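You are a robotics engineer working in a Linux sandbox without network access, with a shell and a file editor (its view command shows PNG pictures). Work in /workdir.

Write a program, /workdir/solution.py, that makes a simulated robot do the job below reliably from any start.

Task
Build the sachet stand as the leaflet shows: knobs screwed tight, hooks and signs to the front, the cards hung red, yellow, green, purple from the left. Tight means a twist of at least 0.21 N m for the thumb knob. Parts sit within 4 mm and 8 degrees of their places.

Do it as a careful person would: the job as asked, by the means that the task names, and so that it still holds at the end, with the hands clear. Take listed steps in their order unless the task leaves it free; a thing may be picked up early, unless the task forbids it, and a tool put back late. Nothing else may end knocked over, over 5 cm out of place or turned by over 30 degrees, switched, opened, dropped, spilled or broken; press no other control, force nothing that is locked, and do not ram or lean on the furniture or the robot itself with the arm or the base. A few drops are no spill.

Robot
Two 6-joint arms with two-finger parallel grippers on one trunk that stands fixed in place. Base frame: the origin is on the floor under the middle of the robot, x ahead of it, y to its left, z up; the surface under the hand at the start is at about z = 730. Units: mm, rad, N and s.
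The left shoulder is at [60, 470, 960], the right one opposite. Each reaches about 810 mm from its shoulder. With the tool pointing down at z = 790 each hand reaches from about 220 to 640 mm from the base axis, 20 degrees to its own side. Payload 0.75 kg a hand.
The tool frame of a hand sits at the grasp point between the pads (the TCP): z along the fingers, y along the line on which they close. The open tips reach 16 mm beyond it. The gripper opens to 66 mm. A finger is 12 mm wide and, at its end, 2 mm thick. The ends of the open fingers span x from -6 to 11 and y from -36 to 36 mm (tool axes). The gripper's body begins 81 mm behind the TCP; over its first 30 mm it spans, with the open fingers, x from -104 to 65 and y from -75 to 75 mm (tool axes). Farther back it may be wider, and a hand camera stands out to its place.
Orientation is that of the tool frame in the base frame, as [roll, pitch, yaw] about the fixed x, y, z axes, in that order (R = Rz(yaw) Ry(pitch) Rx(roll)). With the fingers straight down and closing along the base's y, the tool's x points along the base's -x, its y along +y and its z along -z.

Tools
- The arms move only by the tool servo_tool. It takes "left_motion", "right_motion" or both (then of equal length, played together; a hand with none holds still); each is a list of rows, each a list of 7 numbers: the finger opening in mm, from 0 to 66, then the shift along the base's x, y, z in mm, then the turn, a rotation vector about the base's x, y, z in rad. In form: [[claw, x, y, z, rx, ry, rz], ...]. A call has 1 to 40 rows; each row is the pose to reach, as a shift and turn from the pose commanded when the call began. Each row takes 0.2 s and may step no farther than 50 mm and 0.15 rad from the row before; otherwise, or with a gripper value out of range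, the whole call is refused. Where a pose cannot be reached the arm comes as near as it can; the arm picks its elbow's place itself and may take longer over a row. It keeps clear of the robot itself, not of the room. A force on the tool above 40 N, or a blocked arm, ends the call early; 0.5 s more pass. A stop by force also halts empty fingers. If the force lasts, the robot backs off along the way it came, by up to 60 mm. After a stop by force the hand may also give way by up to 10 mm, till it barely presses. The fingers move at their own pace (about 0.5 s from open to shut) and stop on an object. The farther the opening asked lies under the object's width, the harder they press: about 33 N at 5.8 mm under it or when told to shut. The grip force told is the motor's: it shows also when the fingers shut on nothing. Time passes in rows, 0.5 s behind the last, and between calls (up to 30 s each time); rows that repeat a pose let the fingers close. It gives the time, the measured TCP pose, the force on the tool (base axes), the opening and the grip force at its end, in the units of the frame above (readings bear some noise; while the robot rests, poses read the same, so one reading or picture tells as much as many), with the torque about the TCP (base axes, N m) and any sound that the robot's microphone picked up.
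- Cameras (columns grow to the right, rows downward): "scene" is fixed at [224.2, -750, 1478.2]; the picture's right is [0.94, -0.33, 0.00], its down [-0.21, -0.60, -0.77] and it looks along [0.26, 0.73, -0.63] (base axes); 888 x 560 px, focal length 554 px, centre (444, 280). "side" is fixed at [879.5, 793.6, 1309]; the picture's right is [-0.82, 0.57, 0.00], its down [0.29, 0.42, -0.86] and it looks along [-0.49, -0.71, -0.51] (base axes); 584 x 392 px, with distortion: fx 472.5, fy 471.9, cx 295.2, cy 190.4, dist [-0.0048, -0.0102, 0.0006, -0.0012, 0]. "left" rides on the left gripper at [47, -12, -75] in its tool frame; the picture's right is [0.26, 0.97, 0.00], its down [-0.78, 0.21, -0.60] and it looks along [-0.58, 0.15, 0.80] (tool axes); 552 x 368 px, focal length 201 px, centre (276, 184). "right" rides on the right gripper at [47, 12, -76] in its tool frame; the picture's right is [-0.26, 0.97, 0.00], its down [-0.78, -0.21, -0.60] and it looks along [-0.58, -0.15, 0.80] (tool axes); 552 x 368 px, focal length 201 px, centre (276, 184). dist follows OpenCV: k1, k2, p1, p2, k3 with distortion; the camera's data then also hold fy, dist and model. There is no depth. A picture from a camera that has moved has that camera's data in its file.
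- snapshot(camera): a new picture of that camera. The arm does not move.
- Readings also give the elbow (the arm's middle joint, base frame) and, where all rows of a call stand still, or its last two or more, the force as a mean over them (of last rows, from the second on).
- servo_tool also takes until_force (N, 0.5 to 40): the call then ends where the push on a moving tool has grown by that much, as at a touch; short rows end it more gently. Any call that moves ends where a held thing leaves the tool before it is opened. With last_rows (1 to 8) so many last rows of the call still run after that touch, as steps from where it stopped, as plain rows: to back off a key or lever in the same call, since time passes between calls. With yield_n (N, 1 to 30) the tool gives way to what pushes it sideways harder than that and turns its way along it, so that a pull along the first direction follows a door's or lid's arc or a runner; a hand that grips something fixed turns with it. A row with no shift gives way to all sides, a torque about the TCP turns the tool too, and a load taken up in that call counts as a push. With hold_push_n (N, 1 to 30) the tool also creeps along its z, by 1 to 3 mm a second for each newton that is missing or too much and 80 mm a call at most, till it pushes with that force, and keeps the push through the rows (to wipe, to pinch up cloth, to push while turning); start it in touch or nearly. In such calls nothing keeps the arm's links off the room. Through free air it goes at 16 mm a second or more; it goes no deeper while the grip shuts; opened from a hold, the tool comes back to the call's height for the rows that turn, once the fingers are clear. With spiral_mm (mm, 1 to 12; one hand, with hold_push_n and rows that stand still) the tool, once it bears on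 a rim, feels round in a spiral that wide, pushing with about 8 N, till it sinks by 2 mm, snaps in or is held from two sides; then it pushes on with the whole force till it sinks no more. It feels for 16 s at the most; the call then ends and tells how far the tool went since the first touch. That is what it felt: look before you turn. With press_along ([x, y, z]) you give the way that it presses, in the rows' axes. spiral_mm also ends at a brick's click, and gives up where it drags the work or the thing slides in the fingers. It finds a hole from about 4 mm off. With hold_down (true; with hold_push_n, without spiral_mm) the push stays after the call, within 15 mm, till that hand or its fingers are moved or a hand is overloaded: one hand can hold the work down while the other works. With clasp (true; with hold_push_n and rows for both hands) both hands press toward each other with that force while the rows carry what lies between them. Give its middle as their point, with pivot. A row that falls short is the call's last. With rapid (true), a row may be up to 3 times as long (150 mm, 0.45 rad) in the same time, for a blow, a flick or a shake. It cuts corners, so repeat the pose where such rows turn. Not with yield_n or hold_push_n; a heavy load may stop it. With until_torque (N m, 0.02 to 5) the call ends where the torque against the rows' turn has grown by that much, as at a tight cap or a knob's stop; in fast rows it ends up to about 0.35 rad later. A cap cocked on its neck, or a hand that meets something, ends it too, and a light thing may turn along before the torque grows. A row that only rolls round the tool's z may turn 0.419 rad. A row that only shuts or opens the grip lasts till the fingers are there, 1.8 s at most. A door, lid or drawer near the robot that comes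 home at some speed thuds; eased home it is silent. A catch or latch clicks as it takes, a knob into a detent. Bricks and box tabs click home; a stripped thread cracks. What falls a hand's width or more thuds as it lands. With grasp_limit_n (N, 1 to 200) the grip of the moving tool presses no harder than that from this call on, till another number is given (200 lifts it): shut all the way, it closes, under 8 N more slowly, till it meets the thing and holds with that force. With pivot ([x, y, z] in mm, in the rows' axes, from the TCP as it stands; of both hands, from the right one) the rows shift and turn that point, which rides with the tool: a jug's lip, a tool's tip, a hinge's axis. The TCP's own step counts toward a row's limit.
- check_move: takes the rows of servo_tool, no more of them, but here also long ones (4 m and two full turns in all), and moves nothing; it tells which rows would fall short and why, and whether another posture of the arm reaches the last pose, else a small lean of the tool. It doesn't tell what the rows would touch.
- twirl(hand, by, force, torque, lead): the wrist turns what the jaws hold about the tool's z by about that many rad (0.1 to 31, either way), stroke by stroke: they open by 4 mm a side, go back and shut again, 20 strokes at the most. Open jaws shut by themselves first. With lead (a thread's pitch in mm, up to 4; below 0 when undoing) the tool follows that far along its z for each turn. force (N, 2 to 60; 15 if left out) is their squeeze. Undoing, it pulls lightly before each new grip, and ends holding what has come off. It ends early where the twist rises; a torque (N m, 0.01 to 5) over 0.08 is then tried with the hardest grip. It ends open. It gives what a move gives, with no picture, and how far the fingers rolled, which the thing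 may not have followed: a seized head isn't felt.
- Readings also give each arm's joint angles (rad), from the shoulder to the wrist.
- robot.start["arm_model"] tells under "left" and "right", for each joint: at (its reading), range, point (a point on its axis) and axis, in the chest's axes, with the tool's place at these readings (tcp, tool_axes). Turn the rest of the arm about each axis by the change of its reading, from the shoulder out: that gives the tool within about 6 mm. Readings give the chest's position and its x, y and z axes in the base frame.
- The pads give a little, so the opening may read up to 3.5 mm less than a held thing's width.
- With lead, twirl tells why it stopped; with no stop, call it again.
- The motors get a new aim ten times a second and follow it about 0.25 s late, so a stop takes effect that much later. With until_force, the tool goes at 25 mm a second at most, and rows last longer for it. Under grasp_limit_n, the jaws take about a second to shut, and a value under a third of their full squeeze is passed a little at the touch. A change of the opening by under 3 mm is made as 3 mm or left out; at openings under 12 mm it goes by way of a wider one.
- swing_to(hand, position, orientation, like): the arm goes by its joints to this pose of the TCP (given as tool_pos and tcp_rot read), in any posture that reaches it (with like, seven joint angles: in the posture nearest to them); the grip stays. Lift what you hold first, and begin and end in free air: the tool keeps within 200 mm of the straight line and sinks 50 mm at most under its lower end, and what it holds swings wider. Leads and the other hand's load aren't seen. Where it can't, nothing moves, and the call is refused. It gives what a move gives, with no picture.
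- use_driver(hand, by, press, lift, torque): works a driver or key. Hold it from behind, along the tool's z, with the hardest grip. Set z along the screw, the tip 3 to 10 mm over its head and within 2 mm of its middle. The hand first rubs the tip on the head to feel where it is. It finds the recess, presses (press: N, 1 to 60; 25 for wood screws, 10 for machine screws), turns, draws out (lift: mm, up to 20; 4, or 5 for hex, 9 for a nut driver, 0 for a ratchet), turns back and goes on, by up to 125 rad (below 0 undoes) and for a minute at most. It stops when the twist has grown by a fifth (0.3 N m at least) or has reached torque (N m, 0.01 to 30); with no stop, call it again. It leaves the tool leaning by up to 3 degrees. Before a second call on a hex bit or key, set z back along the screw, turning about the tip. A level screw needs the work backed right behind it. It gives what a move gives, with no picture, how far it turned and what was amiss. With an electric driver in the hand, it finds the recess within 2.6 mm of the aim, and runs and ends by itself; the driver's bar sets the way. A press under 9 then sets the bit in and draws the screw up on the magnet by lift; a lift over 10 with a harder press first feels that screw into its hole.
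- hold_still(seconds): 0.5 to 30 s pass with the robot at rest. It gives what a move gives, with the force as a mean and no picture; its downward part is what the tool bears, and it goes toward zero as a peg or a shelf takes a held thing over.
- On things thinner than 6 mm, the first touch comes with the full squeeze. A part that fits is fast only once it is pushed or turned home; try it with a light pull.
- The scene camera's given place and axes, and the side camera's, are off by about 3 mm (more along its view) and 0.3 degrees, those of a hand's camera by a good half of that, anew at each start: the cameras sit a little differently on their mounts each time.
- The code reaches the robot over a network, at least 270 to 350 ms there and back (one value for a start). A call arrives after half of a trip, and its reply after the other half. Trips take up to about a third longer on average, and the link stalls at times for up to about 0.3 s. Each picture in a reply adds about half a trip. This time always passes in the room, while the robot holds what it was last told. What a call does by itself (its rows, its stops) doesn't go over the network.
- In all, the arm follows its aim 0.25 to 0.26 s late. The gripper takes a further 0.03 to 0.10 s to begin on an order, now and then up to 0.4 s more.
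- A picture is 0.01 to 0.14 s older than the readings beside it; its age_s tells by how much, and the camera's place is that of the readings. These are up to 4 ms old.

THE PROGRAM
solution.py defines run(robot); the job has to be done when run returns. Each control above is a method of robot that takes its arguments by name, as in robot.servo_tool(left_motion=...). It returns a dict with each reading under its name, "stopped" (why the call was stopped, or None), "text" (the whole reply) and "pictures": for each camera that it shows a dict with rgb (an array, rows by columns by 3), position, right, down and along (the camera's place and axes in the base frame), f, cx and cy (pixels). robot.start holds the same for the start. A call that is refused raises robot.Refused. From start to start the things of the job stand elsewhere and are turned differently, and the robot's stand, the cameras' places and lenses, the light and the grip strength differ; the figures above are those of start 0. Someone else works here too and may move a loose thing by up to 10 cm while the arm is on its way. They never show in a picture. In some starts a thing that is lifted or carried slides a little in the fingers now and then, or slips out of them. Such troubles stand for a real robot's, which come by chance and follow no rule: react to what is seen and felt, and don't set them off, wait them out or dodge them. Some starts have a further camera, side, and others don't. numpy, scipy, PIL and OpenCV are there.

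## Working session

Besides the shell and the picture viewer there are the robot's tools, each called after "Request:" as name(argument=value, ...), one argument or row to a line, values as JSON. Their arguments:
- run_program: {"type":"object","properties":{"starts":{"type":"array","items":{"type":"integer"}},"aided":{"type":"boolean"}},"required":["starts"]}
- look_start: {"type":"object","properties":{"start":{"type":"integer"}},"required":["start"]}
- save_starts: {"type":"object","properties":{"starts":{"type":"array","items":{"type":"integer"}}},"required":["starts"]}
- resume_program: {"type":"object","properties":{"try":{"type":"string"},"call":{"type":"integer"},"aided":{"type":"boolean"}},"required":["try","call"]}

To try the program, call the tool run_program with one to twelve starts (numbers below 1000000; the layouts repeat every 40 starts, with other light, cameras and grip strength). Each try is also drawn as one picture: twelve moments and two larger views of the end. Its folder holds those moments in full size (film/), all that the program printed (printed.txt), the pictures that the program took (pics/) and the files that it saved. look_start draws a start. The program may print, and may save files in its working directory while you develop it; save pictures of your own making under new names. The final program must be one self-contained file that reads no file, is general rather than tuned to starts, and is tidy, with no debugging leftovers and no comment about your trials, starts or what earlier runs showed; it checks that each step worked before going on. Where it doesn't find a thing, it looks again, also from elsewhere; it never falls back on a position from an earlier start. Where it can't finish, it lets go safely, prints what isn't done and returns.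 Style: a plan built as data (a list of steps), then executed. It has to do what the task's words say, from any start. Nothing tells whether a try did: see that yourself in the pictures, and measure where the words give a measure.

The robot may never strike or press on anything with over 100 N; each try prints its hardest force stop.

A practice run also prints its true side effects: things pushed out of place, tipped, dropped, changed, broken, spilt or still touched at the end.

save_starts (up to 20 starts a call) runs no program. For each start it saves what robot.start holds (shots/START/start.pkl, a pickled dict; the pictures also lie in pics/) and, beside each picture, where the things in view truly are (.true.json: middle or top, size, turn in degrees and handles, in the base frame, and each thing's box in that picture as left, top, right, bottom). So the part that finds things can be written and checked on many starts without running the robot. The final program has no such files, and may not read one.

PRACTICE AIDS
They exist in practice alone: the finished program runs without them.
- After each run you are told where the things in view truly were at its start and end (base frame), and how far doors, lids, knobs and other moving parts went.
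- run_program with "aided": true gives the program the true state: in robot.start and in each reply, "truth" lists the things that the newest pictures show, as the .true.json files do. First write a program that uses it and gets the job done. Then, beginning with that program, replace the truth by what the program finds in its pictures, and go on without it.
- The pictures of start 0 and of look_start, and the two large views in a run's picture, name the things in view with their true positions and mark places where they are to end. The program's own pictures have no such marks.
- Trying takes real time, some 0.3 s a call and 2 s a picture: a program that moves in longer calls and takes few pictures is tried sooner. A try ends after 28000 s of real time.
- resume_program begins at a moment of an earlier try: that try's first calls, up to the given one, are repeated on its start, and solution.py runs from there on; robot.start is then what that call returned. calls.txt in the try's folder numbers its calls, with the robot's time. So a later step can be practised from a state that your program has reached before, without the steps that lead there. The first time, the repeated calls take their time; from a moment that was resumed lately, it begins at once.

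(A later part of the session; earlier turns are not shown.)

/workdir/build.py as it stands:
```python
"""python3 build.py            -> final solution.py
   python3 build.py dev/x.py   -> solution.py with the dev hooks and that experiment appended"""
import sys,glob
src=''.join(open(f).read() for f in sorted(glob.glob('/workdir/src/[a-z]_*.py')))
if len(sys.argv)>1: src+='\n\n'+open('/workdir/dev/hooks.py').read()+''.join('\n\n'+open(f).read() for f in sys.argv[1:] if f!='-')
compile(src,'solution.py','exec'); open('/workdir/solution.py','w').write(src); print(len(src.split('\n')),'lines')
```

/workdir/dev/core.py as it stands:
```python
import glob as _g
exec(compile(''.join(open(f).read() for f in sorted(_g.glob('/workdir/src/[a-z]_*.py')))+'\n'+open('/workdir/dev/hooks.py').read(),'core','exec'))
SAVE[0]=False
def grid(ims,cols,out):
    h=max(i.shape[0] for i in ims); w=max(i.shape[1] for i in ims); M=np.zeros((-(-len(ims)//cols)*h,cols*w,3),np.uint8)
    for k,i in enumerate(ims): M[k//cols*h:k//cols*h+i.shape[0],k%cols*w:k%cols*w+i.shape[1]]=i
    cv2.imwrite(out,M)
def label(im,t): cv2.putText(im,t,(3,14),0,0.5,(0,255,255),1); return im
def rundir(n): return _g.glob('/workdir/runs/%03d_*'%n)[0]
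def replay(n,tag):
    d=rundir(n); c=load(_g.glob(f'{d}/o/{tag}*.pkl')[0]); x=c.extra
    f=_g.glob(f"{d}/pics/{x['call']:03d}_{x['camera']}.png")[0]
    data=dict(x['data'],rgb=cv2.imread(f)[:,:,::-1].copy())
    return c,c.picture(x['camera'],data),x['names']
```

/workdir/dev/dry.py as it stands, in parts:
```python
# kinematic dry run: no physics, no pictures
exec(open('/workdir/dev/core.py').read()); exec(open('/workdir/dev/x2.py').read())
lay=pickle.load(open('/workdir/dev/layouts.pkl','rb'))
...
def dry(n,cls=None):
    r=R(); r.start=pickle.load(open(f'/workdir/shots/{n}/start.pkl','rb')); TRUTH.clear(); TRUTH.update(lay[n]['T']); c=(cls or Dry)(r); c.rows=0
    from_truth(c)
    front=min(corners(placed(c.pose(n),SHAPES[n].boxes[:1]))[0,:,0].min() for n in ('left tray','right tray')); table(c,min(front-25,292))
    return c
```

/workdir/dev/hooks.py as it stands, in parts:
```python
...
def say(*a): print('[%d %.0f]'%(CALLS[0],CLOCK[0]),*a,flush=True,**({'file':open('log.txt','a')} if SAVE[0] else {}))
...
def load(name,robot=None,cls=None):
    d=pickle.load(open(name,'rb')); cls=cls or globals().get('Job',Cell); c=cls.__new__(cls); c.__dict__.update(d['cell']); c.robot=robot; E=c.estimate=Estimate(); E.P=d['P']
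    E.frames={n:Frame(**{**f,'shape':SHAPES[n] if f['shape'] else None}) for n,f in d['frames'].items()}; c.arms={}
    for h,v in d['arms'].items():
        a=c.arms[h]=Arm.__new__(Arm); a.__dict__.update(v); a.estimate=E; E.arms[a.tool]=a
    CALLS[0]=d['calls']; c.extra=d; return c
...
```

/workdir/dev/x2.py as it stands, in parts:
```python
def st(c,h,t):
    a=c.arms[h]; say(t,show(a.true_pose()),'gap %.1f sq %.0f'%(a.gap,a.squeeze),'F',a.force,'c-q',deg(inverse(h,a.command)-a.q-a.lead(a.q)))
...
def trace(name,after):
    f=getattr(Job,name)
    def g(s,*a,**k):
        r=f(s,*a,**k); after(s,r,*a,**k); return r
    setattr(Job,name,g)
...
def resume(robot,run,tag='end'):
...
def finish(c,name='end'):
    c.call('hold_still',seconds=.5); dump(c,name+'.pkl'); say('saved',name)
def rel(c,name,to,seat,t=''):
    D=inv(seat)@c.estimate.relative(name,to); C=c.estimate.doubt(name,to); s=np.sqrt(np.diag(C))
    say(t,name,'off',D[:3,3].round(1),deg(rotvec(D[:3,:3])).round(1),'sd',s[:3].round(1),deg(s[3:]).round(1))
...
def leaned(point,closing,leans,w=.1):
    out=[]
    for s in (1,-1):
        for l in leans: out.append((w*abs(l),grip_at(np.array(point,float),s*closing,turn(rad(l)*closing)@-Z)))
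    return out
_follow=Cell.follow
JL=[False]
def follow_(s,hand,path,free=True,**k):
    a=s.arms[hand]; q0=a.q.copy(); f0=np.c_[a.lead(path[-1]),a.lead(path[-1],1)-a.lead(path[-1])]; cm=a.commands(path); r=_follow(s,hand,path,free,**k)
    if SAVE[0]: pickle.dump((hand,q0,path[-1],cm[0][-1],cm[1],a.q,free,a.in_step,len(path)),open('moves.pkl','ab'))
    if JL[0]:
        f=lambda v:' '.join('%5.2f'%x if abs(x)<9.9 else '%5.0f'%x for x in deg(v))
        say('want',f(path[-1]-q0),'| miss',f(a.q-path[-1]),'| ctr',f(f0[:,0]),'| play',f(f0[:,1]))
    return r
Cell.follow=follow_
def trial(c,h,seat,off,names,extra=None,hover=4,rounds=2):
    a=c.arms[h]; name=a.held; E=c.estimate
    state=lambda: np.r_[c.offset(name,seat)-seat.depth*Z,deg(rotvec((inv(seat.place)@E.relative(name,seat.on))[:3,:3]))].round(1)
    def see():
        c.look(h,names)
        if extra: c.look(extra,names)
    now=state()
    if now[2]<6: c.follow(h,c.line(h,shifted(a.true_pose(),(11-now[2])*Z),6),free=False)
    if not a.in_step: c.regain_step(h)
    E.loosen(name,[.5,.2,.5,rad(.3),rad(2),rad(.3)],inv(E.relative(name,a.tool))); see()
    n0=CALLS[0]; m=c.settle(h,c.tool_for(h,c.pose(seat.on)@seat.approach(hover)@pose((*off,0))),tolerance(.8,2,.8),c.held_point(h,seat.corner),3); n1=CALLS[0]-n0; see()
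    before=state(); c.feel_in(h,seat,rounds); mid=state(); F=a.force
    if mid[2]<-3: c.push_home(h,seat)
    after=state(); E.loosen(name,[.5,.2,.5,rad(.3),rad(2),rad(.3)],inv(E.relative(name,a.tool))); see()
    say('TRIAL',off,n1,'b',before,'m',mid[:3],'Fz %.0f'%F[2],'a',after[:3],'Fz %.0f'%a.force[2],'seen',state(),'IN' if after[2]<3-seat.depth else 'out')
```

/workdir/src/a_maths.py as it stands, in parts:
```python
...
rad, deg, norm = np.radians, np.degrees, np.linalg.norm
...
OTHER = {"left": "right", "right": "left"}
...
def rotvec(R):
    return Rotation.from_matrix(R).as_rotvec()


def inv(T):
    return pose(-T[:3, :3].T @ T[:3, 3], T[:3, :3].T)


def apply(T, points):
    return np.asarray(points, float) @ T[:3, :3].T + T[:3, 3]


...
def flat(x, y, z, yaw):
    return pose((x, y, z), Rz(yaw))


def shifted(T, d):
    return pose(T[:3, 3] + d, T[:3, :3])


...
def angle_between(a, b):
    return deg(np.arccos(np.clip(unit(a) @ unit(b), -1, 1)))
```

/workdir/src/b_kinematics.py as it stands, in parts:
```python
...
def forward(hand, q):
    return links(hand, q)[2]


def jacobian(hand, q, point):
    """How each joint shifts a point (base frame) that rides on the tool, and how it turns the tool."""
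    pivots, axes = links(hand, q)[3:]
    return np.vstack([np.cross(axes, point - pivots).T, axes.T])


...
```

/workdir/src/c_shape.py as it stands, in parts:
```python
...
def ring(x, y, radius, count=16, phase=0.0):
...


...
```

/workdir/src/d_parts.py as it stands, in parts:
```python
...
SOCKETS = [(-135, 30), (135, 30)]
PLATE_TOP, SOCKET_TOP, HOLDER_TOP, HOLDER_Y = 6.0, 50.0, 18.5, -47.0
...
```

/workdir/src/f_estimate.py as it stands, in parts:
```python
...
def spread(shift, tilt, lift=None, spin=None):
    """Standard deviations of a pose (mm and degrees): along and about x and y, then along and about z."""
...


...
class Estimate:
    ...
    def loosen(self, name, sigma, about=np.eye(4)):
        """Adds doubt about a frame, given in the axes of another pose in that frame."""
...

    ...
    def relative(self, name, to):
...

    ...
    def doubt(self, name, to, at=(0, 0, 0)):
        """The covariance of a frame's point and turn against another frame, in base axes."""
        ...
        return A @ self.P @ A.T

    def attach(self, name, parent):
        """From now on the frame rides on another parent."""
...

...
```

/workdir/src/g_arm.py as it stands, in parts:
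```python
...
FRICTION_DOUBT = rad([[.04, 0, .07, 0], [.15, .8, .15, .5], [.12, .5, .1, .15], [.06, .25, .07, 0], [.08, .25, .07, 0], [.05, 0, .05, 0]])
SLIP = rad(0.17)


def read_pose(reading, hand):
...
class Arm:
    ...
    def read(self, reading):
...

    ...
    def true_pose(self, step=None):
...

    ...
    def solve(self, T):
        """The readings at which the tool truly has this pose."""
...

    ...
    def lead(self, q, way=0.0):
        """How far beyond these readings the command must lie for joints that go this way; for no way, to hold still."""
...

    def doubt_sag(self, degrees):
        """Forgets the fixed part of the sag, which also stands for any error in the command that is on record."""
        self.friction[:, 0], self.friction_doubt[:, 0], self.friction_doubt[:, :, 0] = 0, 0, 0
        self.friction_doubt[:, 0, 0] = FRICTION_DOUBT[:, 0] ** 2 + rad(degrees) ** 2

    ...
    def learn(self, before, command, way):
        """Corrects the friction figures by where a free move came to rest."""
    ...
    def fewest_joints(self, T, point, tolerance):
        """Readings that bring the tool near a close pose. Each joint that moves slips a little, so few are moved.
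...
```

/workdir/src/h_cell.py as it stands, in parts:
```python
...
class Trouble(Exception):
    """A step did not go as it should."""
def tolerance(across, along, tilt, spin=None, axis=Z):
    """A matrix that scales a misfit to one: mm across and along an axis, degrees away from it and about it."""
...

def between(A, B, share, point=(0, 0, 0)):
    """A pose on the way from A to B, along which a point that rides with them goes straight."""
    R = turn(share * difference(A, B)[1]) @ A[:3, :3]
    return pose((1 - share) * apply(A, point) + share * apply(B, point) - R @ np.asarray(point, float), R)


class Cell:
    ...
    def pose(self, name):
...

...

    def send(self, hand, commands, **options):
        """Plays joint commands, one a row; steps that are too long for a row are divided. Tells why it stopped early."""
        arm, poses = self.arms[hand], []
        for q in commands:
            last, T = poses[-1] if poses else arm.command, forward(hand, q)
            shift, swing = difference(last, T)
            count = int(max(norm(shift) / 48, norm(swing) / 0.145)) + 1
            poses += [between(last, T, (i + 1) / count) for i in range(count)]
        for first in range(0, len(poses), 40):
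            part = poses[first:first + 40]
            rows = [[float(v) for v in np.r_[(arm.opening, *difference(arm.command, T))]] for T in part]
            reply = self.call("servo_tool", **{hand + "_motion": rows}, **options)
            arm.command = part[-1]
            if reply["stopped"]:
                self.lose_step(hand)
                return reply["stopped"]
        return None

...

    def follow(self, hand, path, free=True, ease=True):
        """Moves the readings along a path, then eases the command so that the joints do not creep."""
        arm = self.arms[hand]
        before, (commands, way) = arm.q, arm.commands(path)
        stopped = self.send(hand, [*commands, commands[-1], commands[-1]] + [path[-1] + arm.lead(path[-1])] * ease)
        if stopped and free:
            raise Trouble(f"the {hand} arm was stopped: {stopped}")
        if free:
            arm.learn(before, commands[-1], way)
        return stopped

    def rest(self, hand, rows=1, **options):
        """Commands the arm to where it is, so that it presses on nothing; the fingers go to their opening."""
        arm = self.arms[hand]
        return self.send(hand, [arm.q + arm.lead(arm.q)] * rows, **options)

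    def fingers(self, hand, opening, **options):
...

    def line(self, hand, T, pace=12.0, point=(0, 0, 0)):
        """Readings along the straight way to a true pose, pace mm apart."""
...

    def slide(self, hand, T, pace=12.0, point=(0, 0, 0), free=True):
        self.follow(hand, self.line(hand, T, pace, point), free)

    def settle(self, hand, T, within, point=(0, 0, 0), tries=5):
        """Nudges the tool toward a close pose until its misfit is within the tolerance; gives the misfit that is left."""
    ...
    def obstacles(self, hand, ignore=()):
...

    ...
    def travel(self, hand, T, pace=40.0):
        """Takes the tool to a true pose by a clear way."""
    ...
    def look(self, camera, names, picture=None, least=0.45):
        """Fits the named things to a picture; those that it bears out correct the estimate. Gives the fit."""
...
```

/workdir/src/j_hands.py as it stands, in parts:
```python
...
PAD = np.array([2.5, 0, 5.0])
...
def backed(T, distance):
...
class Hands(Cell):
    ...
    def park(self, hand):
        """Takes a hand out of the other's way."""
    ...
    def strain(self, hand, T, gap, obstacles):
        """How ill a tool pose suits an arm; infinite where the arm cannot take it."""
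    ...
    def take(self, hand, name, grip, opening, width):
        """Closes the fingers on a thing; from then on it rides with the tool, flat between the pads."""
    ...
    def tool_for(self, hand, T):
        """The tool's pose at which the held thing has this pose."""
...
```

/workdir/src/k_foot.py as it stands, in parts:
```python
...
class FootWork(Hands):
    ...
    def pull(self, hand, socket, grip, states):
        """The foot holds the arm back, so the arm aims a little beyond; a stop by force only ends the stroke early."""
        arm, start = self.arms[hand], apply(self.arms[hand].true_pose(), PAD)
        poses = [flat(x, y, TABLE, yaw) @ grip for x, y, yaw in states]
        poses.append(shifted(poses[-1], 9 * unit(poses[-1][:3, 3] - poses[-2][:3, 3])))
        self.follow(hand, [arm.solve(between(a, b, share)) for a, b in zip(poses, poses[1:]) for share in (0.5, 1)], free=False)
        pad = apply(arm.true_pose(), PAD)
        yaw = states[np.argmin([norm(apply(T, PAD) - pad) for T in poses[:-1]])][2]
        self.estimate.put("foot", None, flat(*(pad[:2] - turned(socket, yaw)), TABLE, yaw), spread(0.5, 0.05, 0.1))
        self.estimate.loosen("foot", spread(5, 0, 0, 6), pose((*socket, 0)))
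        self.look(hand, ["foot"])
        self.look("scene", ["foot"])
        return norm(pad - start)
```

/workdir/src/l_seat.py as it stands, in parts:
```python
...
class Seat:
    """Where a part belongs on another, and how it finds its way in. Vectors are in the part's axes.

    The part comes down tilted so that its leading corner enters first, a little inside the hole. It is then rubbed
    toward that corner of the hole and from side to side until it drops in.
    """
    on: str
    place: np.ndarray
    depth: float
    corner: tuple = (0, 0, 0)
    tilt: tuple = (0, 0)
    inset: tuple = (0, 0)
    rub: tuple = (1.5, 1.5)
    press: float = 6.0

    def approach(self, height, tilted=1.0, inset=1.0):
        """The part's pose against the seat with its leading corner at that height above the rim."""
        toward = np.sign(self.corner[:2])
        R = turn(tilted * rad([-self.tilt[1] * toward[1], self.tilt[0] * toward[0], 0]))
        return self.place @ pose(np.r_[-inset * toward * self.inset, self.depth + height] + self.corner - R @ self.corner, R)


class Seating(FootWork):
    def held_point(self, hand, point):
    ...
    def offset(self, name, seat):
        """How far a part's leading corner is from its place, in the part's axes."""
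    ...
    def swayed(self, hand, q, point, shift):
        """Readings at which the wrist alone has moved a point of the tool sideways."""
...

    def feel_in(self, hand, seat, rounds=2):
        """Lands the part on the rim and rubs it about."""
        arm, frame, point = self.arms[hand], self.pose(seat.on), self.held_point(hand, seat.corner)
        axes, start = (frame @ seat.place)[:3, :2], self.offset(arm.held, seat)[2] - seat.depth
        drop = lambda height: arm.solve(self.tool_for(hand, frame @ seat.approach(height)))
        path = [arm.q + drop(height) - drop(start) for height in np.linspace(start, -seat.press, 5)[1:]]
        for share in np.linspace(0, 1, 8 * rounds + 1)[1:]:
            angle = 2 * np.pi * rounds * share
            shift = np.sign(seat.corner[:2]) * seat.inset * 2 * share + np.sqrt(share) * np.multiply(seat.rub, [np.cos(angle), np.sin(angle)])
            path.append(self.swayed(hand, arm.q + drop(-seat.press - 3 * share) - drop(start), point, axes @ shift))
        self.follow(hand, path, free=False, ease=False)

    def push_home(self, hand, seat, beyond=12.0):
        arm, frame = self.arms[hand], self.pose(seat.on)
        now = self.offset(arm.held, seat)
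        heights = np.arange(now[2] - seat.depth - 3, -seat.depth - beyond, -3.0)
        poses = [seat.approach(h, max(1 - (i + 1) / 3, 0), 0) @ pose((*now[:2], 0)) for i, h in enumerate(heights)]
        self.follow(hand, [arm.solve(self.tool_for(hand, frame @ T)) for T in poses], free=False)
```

```bash
cd /workdir; ./L 200 | grep -v "look " | tr -s ' '; cat > /tmp/a.py <<'EOF'
exec(open('/workdir/dev/core.py').read())
q0,D=pickle.load(open(sorted(_g.glob('runs/*/k.pkl'))[-1],'rb')); A=np.array(D)
Xm=np.c_[A[:,0],np.ones(len(A))]; K=np.linalg.lstsq(Xm,-A[:,1],rcond=None)[0]; print(K.T.round(1)); print((Xm@K+A[:,1]).std(0))
print(np.linalg.lstsq(np.c_[A[:,0],np.ones(len(A))],A[:,2],rcond=None)[0].T.round(2))
EOF
python3 /tmp/a.py
```

```text
/workdir/runs/022_start17
[145 287] TRIAL (0, 0) 3 b [ 0.2 -0.6 -0.9 -0.1 2.6 0.1] m [ 0.1 -0.2 -10.5] Fz 3 a [ 0.5 1.8 -10.8] Fz 16 seen [ -0.3 1.9 -11.3 0.1 0.4 -0.2] IN
[225 402] 0 [159.31 -0.04] 0.37476177008284783 0.5711835930139407 0.2728029546418249
[225 402] 1 [159.61 4.96] 2.3857821670829815 0.6561859213304921 0.15491737144312046
[225 402] 2 [291.36 3.39] 2.9642911443900357 0.5160500157983945 0.355284902381814
[225 402] 3 [59.79 -0.02] 0.22056878419027887 0.5448879062713182 0.6710871088723881
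[225 402] 4 [95.71 0.26] 1.9260195993589007 0.5983318777585769 0.4540840808466793
[225 402] 5 [14.69 0.03] 0.07165099880324079 0.7315397650067382 1.255627078344029
[[ 133.2   -4.6    3.8   28.5   -1.6  -13.4    0. ]
 [-117.4  128.7  204.9    4.8  -42.4  -18.7    5.2]
 [-232.6  -30.6  309.3   48.6  106.9  -27.3    4. ]
 [  32.1   -0.4    1.3   32.5   -1.3    7.1   -0. ]
 [-108.5  -68.8  152.9   27.7  110.   -11.8    1. ]
 [  -8.2    1.1    1.5   10.2   -0.1   13.6    0. ]]
[0.29 1.18 2.16 0.12 1.11 0.04]
[[ 0.32 -0.06  0.02 -0.24  0.12  0.01  0.  ]
 [ 0.13  0.06  0.07 -0.04 -0.1  -0.    0.  ]
 [-0.32 -0.07 -0.18  0.16  0.21 -0.01  0.  ]
 [-0.68  0.17 -0.01  0.7  -0.22 -0.02 -0.  ]
 [ 0.28 -0.02  0.28 -0.08 -0.02  0.03  0.  ]
 [ 0.5  -0.08 -0.13 -0.08  0.36  1.53 -0.  ]]
```

```bash
cd /workdir; python3 - <<'EOF'
p='/workdir/src/g_arm.py'; s=open(p).read()
s=s.replace("SLIP = rad(0.17)\n","SLIP = rad(0.17)\nSTIFFNESS = 1000.0 * np.array([150, 140, 150, 55, 60, 14])\n")
s=s.replace("    def doubt_sag(self","""    def pressing(self, point, force):
        \"\"\"What to add to the joint commands for a point of the tool to press with this force.\"\"\"
        return jacobian(self.hand, self.q, apply(forward(self.hand, self.q), point))[:3].T @ force / STIFFNESS

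    def doubt_sag(self""")
open(p,'w').write(s)
p='/workdir/src/h_cell.py'; s=open(p).read()
old=s[s.index("    def follow("):s.index("    def rest(")]
new='''    def follow(self, hand, path):
        """Moves the readings along a path through free air, then eases the command so that the joints do not creep."""
        arm = self.arms[hand]
        before, (commands, way) = arm.q, arm.commands(path)
        stopped = self.send(hand, [*commands, commands[-1], commands[-1], path[-1] + arm.lead(path[-1])])
        if stopped:
            raise Trouble(f"the {hand} arm was stopped: {stopped}")
        arm.learn(before, commands[-1], way)

    def urge(self, hand, path, extra=0.0):
        """Follows a path as far as what the tool touches allows; the extra is added to the commands and stays."""
        commands = list(np.array(self.arms[hand].commands(path)[0]) + extra)
        return self.send(hand, commands + commands[-1:])

'''
s=s.replace(old,new)
s=s.replace("point=(0, 0, 0), free=True):\n        self.follow(hand, self.line(hand, T, pace, point), free)","point=(0, 0, 0)):\n        self.follow(hand, self.line(hand, T, pace, point))")
open(p,'w').write(s)
p='/workdir/src/k_foot.py'; s=open(p).read()
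s=s.replace("self.follow(hand, [arm.solve(between(a, b, share)) for a, b in zip(poses, poses[1:]) for share in (0.5, 1)], free=False)","self.urge(hand, [arm.solve(between(a, b, share)) for a, b in zip(poses, poses[1:]) for share in (0.5, 1)])")
open(p,'w').write(s)
p='/workdir/src/l_seat.py'; s=open(p).read()
old=s[s.index("    def feel_in("):]
new='''    def feel_in(self, hand, seat, rounds=2):
        """Lands the part on the rim and rubs it about."""
        arm, frame, point = self.arms[hand], self.pose(seat.on), self.held_point(hand, seat.corner)
        axes, start = (frame @ seat.place)[:3, :2], self.offset(arm.held, seat)[2] - seat.depth
        drop = lambda height: arm.solve(self.tool_for(hand, frame @ seat.approach(height)))
        path = [arm.q + drop(height) - drop(start) for height in np.linspace(start, min(start - 2, -1.5), 4)[1:]]
        landed = path[-1]
        path += [landed] * 2
        for share in np.linspace(0, 1, 8 * rounds + 1)[1:]:
            angle = 2 * np.pi * rounds * share
            shift = np.sign(seat.corner[:2]) * seat.slide * share + np.sqrt(share) * np.multiply(seat.rub, [np.cos(angle), np.sin(angle)])
            path.append(self.swayed(hand, landed, point, axes @ shift))
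        force = np.r_[0, 0, 0, 0.4, np.linspace(0.8, 1.2, len(path) - 4)] * seat.press
        self.urge(hand, path, np.outer(force, arm.pressing(point, -Z)))

    def push_home(self, hand, seat, way, force):
        """Stands the part upright about its corner and pushes it down by that much."""
        arm, frame, point = self.arms[hand], self.pose(seat.on), self.held_point(hand, seat.corner)
        now, count = self.pose(arm.held), int(way / 4) + 3
        upright = pose(R=(frame @ seat.place)[:3, :3])
        upright = shifted(upright, apply(now, seat.corner) - apply(upright, seat.corner))
        poses = [shifted(between(now, upright, min((i + 1) / 3, 1), seat.corner), -Z * way * (i + 1) / count) for i in range(count)]
        path = [arm.solve(self.tool_for(hand, T)) for T in poses]
        path += [self.swayed(hand, path[-1], point, shift) for shift in ring(0, 0, 1.5, 5)] + path[-1:]
        forces = np.minimum(np.linspace(seat.press, 2 * force, len(path)), force)
        self.urge(hand, path, np.outer(forces, arm.pressing(point, -Z)))
'''
s=s.replace(old,new).replace("    rub: tuple = (1.5, 1.5)\n    press: float = 6.0","    slide: tuple = (0, 0)\n    rub: tuple = (3, 3)\n    press: float = 4.0")
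open(p,'w').write(s)
p='/workdir/dev/x2.py'; s=open(p).read()
s=s.replace("def follow_(s,hand,path,free=True,**k):","def follow_(s,hand,path,**k):").replace("_follow(s,hand,path,free,**k)","_follow(s,hand,path,**k)").replace("a.q,free,a.in_step","a.q,True,a.in_step")
s=s.replace("c.follow(h,c.line(h,shifted(a.true_pose(),(11-now[2])*Z),6),free=False)","c.rest(h); c.urge(h,c.line(h,shifted(a.true_pose(),(11-now[2])*Z),6))")
s=s.replace("c.push_home(h,seat)","c.push_home(h,seat,max(seat.depth+mid[2],1),8)")
open(p,'w').write(s)
p='/workdir/dev/dry.py'; s=open(p).read()
s=s.replace("    def send(s","    urge=lambda s,hand,path,*a: s.follow(hand,path)\n    def send(s")
open(p,'w').write(s)
EOF
cat > dev/x6.py <<'EOF'
def run(robot):
    c=resume(robot,18); h='right'; a=c.arms[h]; seat=Seat('foot',pose((0,HOLDER_Y,8)),10.5,(35,0,0),(3,0),(2.5,0),(8,0),(0,4.5))
    for off in [(0,0),(-1.5,-1.5),(-1.5,1.5),(0,-2),(0,2),(1.5,1.5),(1.5,-1.5),(-1.5,0),(0,-2.5),(0,2.5)]: trial(c,h,seat,off,['plate','foot'],hover=5)
    finish(c)
EOF
python3 build.py dev/x2.py dev/x6.py
```

```text
1680 lines
```

Request:
resume_program(
  try="018_start17",
  call=136,
  aided=true,
)

```text
start 17: the program ran to its end; ended at 445 s after 95 calls; force stops 0; side effects: sachet price is still touched; picture: runs/023_start17/film.png
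truly, at the start (base frame, mm): sachet stand foot middle [488.0, -6.0, 755.0], turned 120.0 degrees; sachet price plate middle [350.0, -316.0, 764.0], turned -90.0 degrees; cross bar middle [428.0, 418.0, 753.0], turned -1.0 degrees; square post middle [538.0, 364.0, 851.0], turned -91.0 degrees; square post middle [537.0, 294.0, 851.0], turned -91.0 degrees; display hook middle [352.0, 361.0, 754.0], turned -91.0 degrees; display hook middle [351.0, 313.0, 754.0], turned -91.0 degrees; display hook middle [351.0, 265.0, 754.0], turned -91.0 degrees; display hook middle [351.0, 217.0, 754.0], turned -91.0 degrees; spice header middle [440.0, -315.0, 769.0], turned -90.0 degrees; chilli sachet card middle [565.0, -282.0, 813.0], turned -90.0 degrees; turmeric sachet card middle [566.0, -410.0, 813.0], turned -90.0 degrees; mint sachet card middle [565.0, -218.0, 813.0], turned -90.0 degrees; masala sachet card middle [566.0, -346.0, 813.0], turned -90.0 degrees; thumb knob middle [541.0, 229.0, 746.0], turned -91.0 degrees; thumb knob middle [471.0, 230.0, 746.0], turned -91.0 degrees
truly, at the end (base frame, mm): sachet stand foot middle [323.0, -4.0, 755.0], turned -84.0 degrees; sachet price plate middle [277.0, -9.0, 764.0], turned -84.0 degrees; cross bar middle [428.0, 418.0, 753.0], turned -1.0 degrees; square post middle [538.0, 364.0, 851.0], turned -91.0 degrees; square post middle [537.0, 294.0, 851.0], turned -91.0 degrees; display hook middle [352.0, 361.0, 754.0], turned -91.0 degrees; display hook middle [351.0, 313.0, 754.0], turned -91.0 degrees; display hook middle [351.0, 265.0, 754.0], turned -91.0 degrees; display hook middle [351.0, 217.0, 754.0], turned -91.0 degrees; spice header middle [439.0, -316.0, 769.0], turned -89.0 degrees; chilli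 sachet card middle [563.0, -283.0, 813.0], turned -89.0 degrees; turmeric sachet card middle [565.0, -411.0, 813.0], turned -89.0 degrees; mint sachet card middle [563.0, -219.0, 813.0], turned -89.0 degrees; masala sachet card middle [564.0, -347.0, 813.0], turned -89.0 degrees; thumb knob middle [541.0, 229.0, 746.0], turned -91.0 degrees; thumb knob middle [471.0, 230.0, 746.0], turned -91.0 degrees
```

```bash
cd /workdir; ./L 200 | grep -v "look " | tr -s ' '
```

```text
/workdir/runs/023_start17
[146 288] TRIAL (0, 0) 3 b [ 0.9 0. -1. -0.3 2.1 -0.1] m [ 3.7 -1.8 -10.5] Fz 5 a [ 3.1 -0.9 -11.2] Fz 25 seen [ 1. 0.5 -11.2 0.3 0.8 0.2] IN
[155 304] TRIAL (-1.5, -1.5) 3 b [-3.1 -2.2 2.3 -0.4 2.4 0. ] m [-0.9 -3.8 -0.3] Fz 18 a [-0.9 -3.8 -0.3] Fz 18 seen [-0.3 -4.2 0.8 -0.6 0.6 0. ] out
[165 323] TRIAL (-1.5, 1.5) 3 b [-3.3 0.2 2.4 1. 1.9 0.3] m [ 5.3 0.5 -7.4] Fz 10 a [ 3. 0.2 -11. ] Fz 20 seen [ 1.4 0.1 -12.4 -0.1 2.3 0.3] IN
[174 339] TRIAL (0, -2) 3 b [-1.6 -2.7 5.3 -0.3 2.5 -0.1] m [ 3.3 -5.5 -1.8] Fz 12 a [ 3.3 -5.5 -1.8] Fz 12 seen [ 3.1 -5.4 -1. -0.3 1. -0. ] out
[184 357] TRIAL (0, 2) 3 b [-1.8 0.8 3.5 -0.2 2.6 0.2] m [ 3.4 -1.5 -7.4] Fz 4 a [ 3.5 -1. -13.4] Fz 13 seen [ 1.6 0.1 -13.6 0.4 0.7 0.2] IN
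[194 376] TRIAL (1.5, 1.5) 3 b [-0.1 1.1 5.2 0.8 1.7 0. ] m [ 3. -0.6 -5.9] Fz 3 a [ 3.4 -0.6 -13.7] Fz 18 seen [ 1.4 0.3 -14. 0.2 1.1 0.3] IN
[204 395] TRIAL (1.5, -1.5) 3 b [-1.2 -1.7 4.9 -0.1 2.5 0.1] m [ 2. -0.8 -7.9] Fz 3 a [ 2.5 -0.2 -13.5] Fz 17 seen [ 1.3 0.3 -14.2 0.2 1.1 0.2] IN
[213 412] TRIAL (-1.5, 0) 2 b [-3.9 -0.4 4.3 -0.4 2.8 0.3] m [ 2.1 -0.3 -8.2] Fz 3 a [ 2.7 0.1 -14.4] Fz 16 seen [ 1.2 0.5 -14.6 0.2 1.2 0.4] IN
[221 426] TRIAL (0, -2.5) 2 b [-2.7 -2.2 4.5 -0.5 2.1 -0. ] m [ 2.9 -4.6 -3. ] Fz 11 a [ 2.9 -4.6 -3. ] Fz 11 seen [ 2.2 -4.8 -2.8 -0.7 1.4 -0.2] out
[230 443] TRIAL (0, 2.5) 2 b [-2.5 2.1 3.5 0.4 2.3 0.5] m [ 2.2 0.1 -8.8] Fz 3 a [ 2.6 -0. -15. ] Fz 11 seen [ 1.3 0.2 -15.2 0.2 1.2 0.4] IN
[231 445] saved end
```

```bash
cd /workdir; cat >> src/l_seat.py <<'EOF'

    def watch(self, hand, names, cameras=("scene", "side")):
        """Looks at a held part and its surroundings, with the hand's camera and with the fixed ones."""
        arm = self.arms[hand]
        self.estimate.loosen(arm.held, [0.6, 0.1, 0.6, rad(0.15), rad(1.2), rad(0.15)], inv(self.estimate.relative(arm.held, arm.tool)) @ pose(PAD))
        fit = self.look(hand, [arm.held, *names])
        for camera in cameras:
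            if camera in self.grey:
                self.look(camera, [arm.held, *names])
        return fit

    def hover(self, hand, seat, height, error=(0, 0)):
        """Holds the part just above the rim, as well aimed as the joints allow."""
        arm = self.arms[hand]
        for cameras in (("scene", "side"), (), ()):
            self.watch(hand, [seat.on], cameras)
            goal = self.tool_for(hand, self.pose(seat.on) @ seat.approach(height) @ pose((*error, 0)))
            point, within = self.held_point(hand, seat.corner), tolerance(seat.aim, 2.5, 0.9)
            if arm.fewest_joints(goal, point, within)[1] < 1.4:
                return
            self.settle(hand, goal, within, point, 3)

    def sunk(self, hand, seat):
        return seat.depth - self.offset(self.arms[hand].held, seat)[2]

    def lift(self, hand, height):
        self.urge(hand, self.line(hand, shifted(self.arms[hand].true_pose(), height * Z), 7))
        self.rest(hand)

    def insert(self, hand, seat):
        """Puts the held part into its seat, or lifts it out and tries again."""
        self.travel(hand, self.tool_for(hand, self.pose(seat.on) @ seat.approach(20)))
        for attempt in range(6):
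            self.hover(hand, seat, 5)
            self.feel_in(hand, seat)
            before = 0.5
            while self.sunk(hand, seat) > before + 3:
                before = self.sunk(hand, seat)
                self.push_home(hand, seat, np.clip(seat.depth - before, 1, 16), seat.force)
                if self.sunk(hand, seat) > seat.depth - 2.5:
                    self.rest(hand)
                    return
            self.lift(hand, self.sunk(hand, seat) + 9)
        raise Trouble(f"the {self.arms[hand].held} does not go in")

    def let_go(self, hand, on, opening, back=35):
        arm = self.arms[hand]
        self.fingers(hand, opening)
        self.estimate.attach(arm.held, on)
        self.estimate.loosen(arm.held, spread(1, 1.5))
        arm.held = None
        self.slide(hand, backed(arm.true_pose(), back), 9)
EOF
python3 - <<'EOF'
p='/workdir/src/l_seat.py'; s=open(p).read()
s=s.replace("    press: float = 4.0\n","    press: float = 4.0\n    force: float = 7.0\n    aim: float = 0.8\n")
s=s.replace("def feel_in(self, hand, seat, rounds=2):","def feel_in(self, hand, seat, rounds=2.5):").replace("np.linspace(0, 1, 8 * rounds + 1)","np.linspace(0, 1, int(8 * rounds) + 1)")
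open(p,'w').write(s)
p='/workdir/dev/x2.py'; s=open(p).read()
s=s[:s.index("def trial(")]+'''def sstate(c,h,seat):
    name=c.arms[h].held; C=c.estimate.doubt(name,seat.on,seat.corner)
    f=lambda v:' '.join('%.1f'%x for x in v)
    return '[%s | %s] sd %s Fz %.0f'%(f(c.offset(name,seat)-seat.depth*Z),f(deg(rotvec((inv(seat.place)@c.estimate.relative(name,seat.on))[:3,:3]))),f(np.sqrt(np.diag(C)[:3])),c.arms[h].force[2])
for nm in ('hover','feel_in','push_home'): trace(nm,lambda c,r,h,seat,*a,nm=nm,**k: say(nm,sstate(c,h,seat)))
trace('take',lambda c,r,h,name,*a,**k: st(c,h,'took '+name))
def trial(c,h,seat,off,hover=5):
    if c.sunk(h,seat)>-4: c.lift(h,c.sunk(h,seat)+9)
    c.hover(h,seat,hover,off); c.feel_in(h,seat); before=.5
    while c.sunk(h,seat)>before+3 and c.sunk(h,seat)<seat.depth-2.5:
        before=c.sunk(h,seat); c.push_home(h,seat,np.clip(seat.depth-before,1,16),seat.force)
    say('TRIAL',off,'IN' if c.sunk(h,seat)>seat.depth-2.5 else 'out')
PLATE=Seat('foot',pose((0,HOLDER_Y,8)),10.5,(35,0,0),(3,0),(2.5,0),(6,0),(0,6))
def choose2(c,h,name,grips,places,gap,lift=0):
    obs=c.obstacles(h,[OTHER[h]]); obs2=c.obstacles(h,[OTHER[h],name]); best=[]
    for k,G in grips:
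        s=k+c.strain(h,c.pose(name)@G,gap,obs)
        if s<np.inf: best+=[(s+c.strain(h,P@G,gap,obs2)+.5*c.strain(h,shifted(P,lift*Z)@G,gap,obs2),i,G) for i,P in enumerate(places)]
    best.sort(key=lambda b:b[0]); say('grips',[(round(b[0],1),b[1],int(angle_between(b[2][:3,2],-Z)),int(b[2][2,3])) for b in best[:5]]); return best[0][1:]
'''
open(p,'w').write(s)
EOF
cat > dev/x6.py <<'EOF'
def run(robot):
    c=resume(robot,18); h='right'; a=c.arms[h]
    c.insert(h,PLATE); c.let_go(h,'foot',20); c.look(h,['plate','foot']); c.look('scene',['plate','foot']); rel(c,'plate','foot',PLATE.place); c.park(h)
    h='left'; a=c.arms[h]
    grips=leaned((0,0,186),X,(-45,-30,-15,0,15,30,45))+leaned((0,0,186),Y,(-45,-30,-15,0,15,30,45))
    P=[flat(*SOCKETS[1],6,k*np.pi/2) for k in range(4)]
    i,G=choose2(c,h,'post 2',grips,[c.pose('foot')@p for p in P],36,60)
    c.take(h,'post 2',G,36,20); c.lift(h,50); c.watch(h,['left tray']); rel(c,'post 2',a.tool,inv(G))
    seat=c.seat=Seat('foot',P[i],44,(10,10,0),(2.5,2.5),(1.5,1.5),(5,5),(2,2))
    c.travel(h,c.tool_for(h,c.pose('foot')@seat.approach(20))); c.hover(h,seat,5); c.seat=seat.__dict__
    finish(c)
EOF
python3 build.py dev/x2.py dev/x6.py
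```

```text
1745 lines
```

Request:
resume_program(
  try="018_start17",
  call=136,
  aided=true,
)

```text
start 17: the program crashed; ended at 334 s after 30 calls; force stops 0; side effects: sachet post is still touched; picture: runs/024_start17/film.png
truly, at the start (base frame, mm): sachet stand foot middle [488.0, -6.0, 755.0], turned 120.0 degrees; sachet price plate middle [350.0, -316.0, 764.0], turned -90.0 degrees; cross bar middle [428.0, 418.0, 753.0], turned -1.0 degrees; square post middle [538.0, 364.0, 851.0], turned -91.0 degrees; square post middle [537.0, 294.0, 851.0], turned -91.0 degrees; display hook middle [352.0, 361.0, 754.0], turned -91.0 degrees; display hook middle [351.0, 313.0, 754.0], turned -91.0 degrees; display hook middle [351.0, 265.0, 754.0], turned -91.0 degrees; display hook middle [351.0, 217.0, 754.0], turned -91.0 degrees; spice header middle [440.0, -315.0, 769.0], turned -90.0 degrees; chilli sachet card middle [565.0, -282.0, 813.0], turned -90.0 degrees; turmeric sachet card middle [566.0, -410.0, 813.0], turned -90.0 degrees; mint sachet card middle [565.0, -218.0, 813.0], turned -90.0 degrees; masala sachet card middle [566.0, -346.0, 813.0], turned -90.0 degrees; thumb knob middle [541.0, 229.0, 746.0], turned -91.0 degrees; thumb knob middle [471.0, 230.0, 746.0], turned -91.0 degrees
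truly, at the end (base frame, mm): sachet stand foot middle [326.0, 0.0, 755.0], turned -85.0 degrees; sachet price plate middle [280.0, -3.0, 764.0], turned -85.0 degrees; cross bar middle [428.0, 418.0, 753.0], turned -1.0 degrees; square post middle [538.0, 364.0, 851.0], turned -90.0 degrees; square post middle [368.0, -134.0, 905.0], turned -85.0 degrees; display hook middle [352.0, 361.0, 754.0], turned -91.0 degrees; display hook middle [351.0, 313.0, 754.0], turned -91.0 degrees; display hook middle [351.0, 265.0, 754.0], turned -91.0 degrees; display hook middle [351.0, 217.0, 754.0], turned -91.0 degrees; spice header middle [439.0, -316.0, 769.0], turned -89.0 degrees; chilli sachet card middle [563.0, -283.0, 813.0], turned -89.0 degrees; turmeric sachet card middle [565.0, -411.0, 813.0], turned -89.0 degrees; mint sachet card middle [563.0, -219.0, 813.0], turned -89.0 degrees; masala sachet card middle [564.0, -347.0, 813.0], turned -89.0 degrees; thumb knob middle [541.0, 229.0, 746.0], turned -91.0 degrees; thumb knob middle [471.0, 230.0, 746.0], turned -91.0 degrees
Traceback (most recent call last):
  File "solution.py", line 1743, in run
    c.travel(h,c.tool_for(h,c.pose('foot')@seat.approach(20))); c.hover(h,seat,5); c.seat=seat.__dict__
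                                                                ~~~~~~~^^^^^^^^^^
  File "solution.py", line 1676, in g
    r=f(s,*a,**k); after(s,r,*a,**k); return r
  File "solution.py", line 1543, in hover
    self.watch(hand, [seat.on], cameras)
    ~~~~~~~~~~^^^^^^^^^^^^^^^^^^^^^^^^^^
  File "solution.py", line 1533, in watch
    fit = self.look(hand, [arm.held, *names])
  File "solution.py", line 1636, in look_
    dump(s,f'o/{tag}.pkl',data={k:v for k,v in picture.data.items() if k!='rgb'},names=list(names),camera=camera,call=picture.call)
    ~~~~^^^^^^^^^^^^^^^^^^^^^^^^^^^^^^^^^^^^^^^^^^^^^^^^^^^^^^^^^^^^^^^^^^^^^^^^^^^^^^^^^^^^^^^^^^^^^^^^^^^^^^^^^^^^^^^^^^^^^^^^^^^
  File "solution.py", line 1619, in dump
    pickle.dump(d,open(name,'wb'))
    ~~~~~~~~~~~^^^^^^^^^^^^^^^^^^^
_pickle.PicklingError: Can't pickle <class '<run_path>.Seat'>: import of module '<run_path>' failed
```

```bash
cd /workdir; ./L 200 | tr -s ' '
```

```text
/workdir/runs/024_start17
[138 272] look right z0.6 plate:100/74 foot:77/251 (0.1s)
[139 272] look scene z1.6 plate:78/23 foot:91/275 (0.1s)
[140 272] look side z1.7 plate:100/7 foot:82/124 (0.0s)
[144 280] look right z0.6 plate:94/75 foot:79/174 (0.1s)
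[145 280] look right z0.7 plate:94/77 foot:84/173 (0.0s)
[145 280] hover [-3.2 -0.3 2.4 | 0.3 3.4 0.2] sd 0.3 0.2 1.0 Fz -1
[146 287] feel_in [2.9 0.4 -8.5 | 0.4 1.6 0.4] sd 0.9 0.8 1.2 Fz 5
[147 290] push_home [0.1 1.0 -11.7 | -0.0 0.1 0.3] sd 1.3 1.5 1.5 Fz 17
[151 295] look right z1.5 plate:96/101 foot:83/222 (0.1s)
[152 295] look scene z1.6 plate:76/17 foot:88/254 (0.1s)
[152 295] plate off [ 0.9 1.2 -0.4] [ 0.3 -0.6 0.2] sd [0.4 0.6 0.7] [0.6 0.5 0.3]
[153 302] grips [(np.float64(9.7), 0, 45, 187), (np.float64(11.2), 3, 45, 187), (np.float64(11.4), 3, 45, 191), (np.float64(14.6), 2, 45, 191), (np.float64(14.6), 2, 45, 187)]
[155 311] look left z3.6 p2:91/123 LT:80/169 p1:85/80 h3:100/26 h4:92/44 k1:74/19 k2:94/34 bar:97/123 (0.2s)
[157 314] look left z2.2 p2:88/117 LT:79/172 p1:87/121 h3:100/9 h4:97/44 k1:84/18 k2:88/17 bar:74/99 (0.2s)
[159 318] took post 2 (537.8 300.2 925.3 | -179.7 -45.2 -92.0) gap 19.2 sq 33 F [-2.3 -0.2 1.9] c-q [ 0.09 -0. -0.05 -0.04 0.06 0.24]
[162 322] look left z2.0 p2:93/76 LT:86/95 (0.1s)
[163 322] look scene z1.8 p2:97/86 LT:94/207 (0.1s)
[164 322] look side z1.0 p2:93/83 LT:93/224 (0.0s)
[164 322] post 2 off [2.5 0.7 0.4] [ 0.3 -0.5 -0.5] sd [0.6 0.6 0.5] [0.2 0.2 0.4]
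 ~~~~^^^^^^^^^^^^^^^^^^^^^^^^^^^^^^^^^^^^^^^^^^^^^^^^^^^^^^^^^^^^^^^^^^^^^^^^^^^^^^^^^^^^^^^^^^^^^^^^^^^^^^^^^^^^^^^^^^^^^^^^^^^
 File "solution.py", line 1619, in dump
 pickle.dump(d,open(name,'wb'))
 ~~~~~~~~~~~^^^^^^^^^^^^^^^^^^^
_pickle.PicklingError: Can't pickle <class '<run_path>.Seat'>: import of module '<run_path>' failed
```

```bash
cd /workdir; cat > dev/x6.py <<'EOF'
def run(robot):
    c=resume(robot,24,'0164'); h='left'; a=c.arms[h]
    seat=Seat('foot',flat(*SOCKETS[1],6,0),44,(10,10,0),(2.5,2.5),(1.5,1.5),(5,5),(2,2))
    c.travel(h,c.tool_for(h,c.pose('foot')@seat.approach(20)))
    for off in [(0,0),(2,0),(-2,0),(0,2),(0,-2),(-2,-2),(2,2)]: trial(c,h,seat,off)
    finish(c)
EOF
python3 build.py dev/x2.py dev/x6.py
```

```text
1740 lines
```

Request:
resume_program(
  try="024_start17",
  call=164,
  aided=true,
)

```text
start 17: the program ran to its end; ended at 533 s after 110 calls; force stops 0; side effects: sachet post is still touched; picture: runs/025_start17/film.png
truly, at the start (base frame, mm): sachet stand foot middle [488.0, -6.0, 755.0], turned 120.0 degrees; sachet price plate middle [350.0, -316.0, 764.0], turned -90.0 degrees; cross bar middle [428.0, 418.0, 753.0], turned -1.0 degrees; square post middle [538.0, 364.0, 851.0], turned -91.0 degrees; square post middle [537.0, 294.0, 851.0], turned -91.0 degrees; display hook middle [352.0, 361.0, 754.0], turned -91.0 degrees; display hook middle [351.0, 313.0, 754.0], turned -91.0 degrees; display hook middle [351.0, 265.0, 754.0], turned -91.0 degrees; display hook middle [351.0, 217.0, 754.0], turned -91.0 degrees; spice header middle [440.0, -315.0, 769.0], turned -90.0 degrees; chilli sachet card middle [565.0, -282.0, 813.0], turned -90.0 degrees; turmeric sachet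 card middle [566.0, -410.0, 813.0], turned -90.0 degrees; mint sachet card middle [565.0, -218.0, 813.0], turned -90.0 degrees; masala sachet card middle [566.0, -346.0, 813.0], turned -90.0 degrees; thumb knob middle [541.0, 229.0, 746.0], turned -91.0 degrees; thumb knob middle [471.0, 230.0, 746.0], turned -91.0 degrees
truly, at the end (base frame, mm): sachet stand foot middle [325.0, 0.0, 755.0], turned -85.0 degrees; sachet price plate middle [280.0, -3.0, 764.0], turned -85.0 degrees; cross bar middle [428.0, 418.0, 753.0], turned -1.0 degrees; square post middle [538.0, 364.0, 851.0], turned -90.0 degrees; square post middle [367.0, -130.0, 851.0], turned -85.0 degrees; display hook middle [352.0, 361.0, 754.0], turned -91.0 degrees; display hook middle [351.0, 313.0, 754.0], turned -91.0 degrees; display hook middle [351.0, 265.0, 754.0], turned -91.0 degrees; display hook middle [351.0, 217.0, 754.0], turned -91.0 degrees; spice header middle [439.0, -316.0, 769.0], turned -89.0 degrees; chilli sachet card middle [563.0, -283.0, 813.0], turned -89.0 degrees; turmeric sachet card middle [565.0, -411.0, 813.0], turned -89.0 degrees; mint sachet card middle [563.0, -219.0, 813.0], turned -89.0 degrees; masala sachet card middle [564.0, -347.0, 813.0], turned -89.0 degrees; thumb knob middle [541.0, 229.0, 746.0], turned -91.0 degrees; thumb knob middle [471.0, 230.0, 746.0], turned -91.0 degrees
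```

```bash
cd /workdir; ./L 200 | tr -s ' ' | awk 'NR<12 || !/look/'
```

```text
/workdir/runs/025_start17
[166 333] look left z1.6 p2:86/81 foot:91/62 (0.1s)
[167 333] look scene z1.2 p2:97/79 foot:90/230 (0.1s)
[168 333] look side z0.9 p2:84/44 foot:80/127 (0.0s)
[172 341] look left z1.6 p2:91/78 foot:90/58 (0.1s)
[176 347] look left z1.5 p2:82/83 foot:93/55 (0.1s)
[179 353] hover [-1.8 -1.7 5.3 | -1.7 3.1 0.4] sd 1.4 1.3 1.7 Fz -3
[180 359] feel_in [-1.7 0.5 -3.7 | -1.1 3.1 0.3] sd 1.8 1.7 1.9 Fz 8
[181 363] push_home [7.2 -0.6 -1.3 | 0.2 -2.0 -0.1] sd 3.0 2.4 2.9 Fz 20
[181 363] TRIAL (0, 0) out
[184 366] look left z4.4 p2:83/91 foot:89/44 (0.1s)
[196 384] hover [-0.3 -1.3 3.8 | -1.0 3.4 0.8] sd 1.4 1.1 1.4 Fz -2
[197 390] feel_in [-1.4 -0.2 -12.6 | -0.4 3.9 0.0] sd 1.9 1.5 1.9 Fz 4
[198 393] push_home [-6.7 -2.7 -45.8 | -0.6 1.2 -0.4] sd 3.2 2.3 2.7 Fz 9
[198 393] TRIAL (2, 0) IN
[214 418] hover [-3.6 -2.8 3.1 | -2.7 2.8 -0.3] sd 1.6 1.3 1.9 Fz -8
[215 424] feel_in [-4.5 -1.5 -5.0 | -2.3 2.9 -0.6] sd 1.9 1.7 2.1 Fz 8
[216 428] push_home [4.7 -0.1 -2.7 | 0.6 -1.8 -0.2] sd 3.1 2.5 3.0 Fz 25
[216 428] TRIAL (-2, 0) out
[228 443] hover [-2.1 0.4 4.1 | -1.4 3.0 0.7] sd 0.8 0.6 1.1 Fz -2
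[229 450] feel_in [-0.4 2.4 -5.6 | -1.0 2.7 0.6] sd 1.6 1.3 1.6 Fz 3
[230 453] push_home [11.4 0.7 -3.9 | 0.2 -2.2 -0.0] sd 2.8 2.2 2.7 Fz 23
[230 453] TRIAL (0, 2) out
[241 466] hover [-2.0 -3.4 5.6 | -1.2 1.8 1.1] sd 0.6 0.6 0.8 Fz -1
[242 473] feel_in [-1.9 -0.2 -9.0 | -0.2 1.9 0.5] sd 1.6 1.3 1.6 Fz 10
[243 476] push_home [-8.7 -2.8 -44.5 | -0.1 1.6 -0.9] sd 2.7 2.0 2.2 Fz 6
[243 476] TRIAL (0, -2) IN
[255 492] hover [-3.5 -3.5 2.4 | -2.0 1.9 0.3] sd 0.8 0.6 1.1 Fz -4
[256 499] feel_in [-3.0 -0.4 -6.6 | -1.4 1.8 0.1] sd 1.5 1.3 1.6 Fz 8
[257 503] push_home [8.6 -0.7 -5.0 | 0.5 -2.0 -0.4] sd 2.7 2.0 2.5 Fz 24
[257 503] TRIAL (-2, -2) out
[271 522] hover [1.0 -0.2 4.5 | -0.8 2.5 0.7] sd 1.1 0.9 1.0 Fz -2
[272 528] feel_in [-0.8 0.9 -12.8 | -0.2 3.0 -0.2] sd 1.8 1.4 1.7 Fz 5
[273 531] push_home [-8.4 -1.4 -45.3 | -0.4 1.6 -0.6] sd 2.9 2.1 2.4 Fz 8
[273 531] TRIAL (2, 2) IN
[274 533] saved end
```

```bash
cd /workdir; ls runs/025*/o/*.jpg | tr '\n' ' ' | sed 's/runs.025_start17.o.//g' | cut -c1-400; python3 - <<'EOF'
import cv2,glob
d='runs/025_start17/o/'
a=cv2.imread(d+'0176_left.jpg'); b=cv2.imread(d+'0167_scene.jpg')
b=b[300:1036,400:1300]
import numpy as np
cv2.imwrite('v/a.png',cv2.resize(np.hstack([a,b]),None,fx=.7,fy=.7,interpolation=cv2.INTER_AREA))
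EOF
```

```text
0166_left.jpg 0167_scene.jpg 0168_side.jpg 0172_left.jpg 0176_left.jpg 0184_left.jpg 0185_scene.jpg 0186_side.jpg 0190_left.jpg 0194_left.jpg 0201_left.jpg 0202_scene.jpg 0203_side.jpg 0207_left.jpg 0211_left.jpg 0219_left.jpg 0220_scene.jpg 0221_side.jpg 0225_left.jpg 0228_left.jpg 0233_left.jpg 0234_scene.jpg 0235_side.jpg 0239_left.jpg 0241_left.jpg 0246_left.jpg 0247_scene.jpg 0248_side.jpg 02
```

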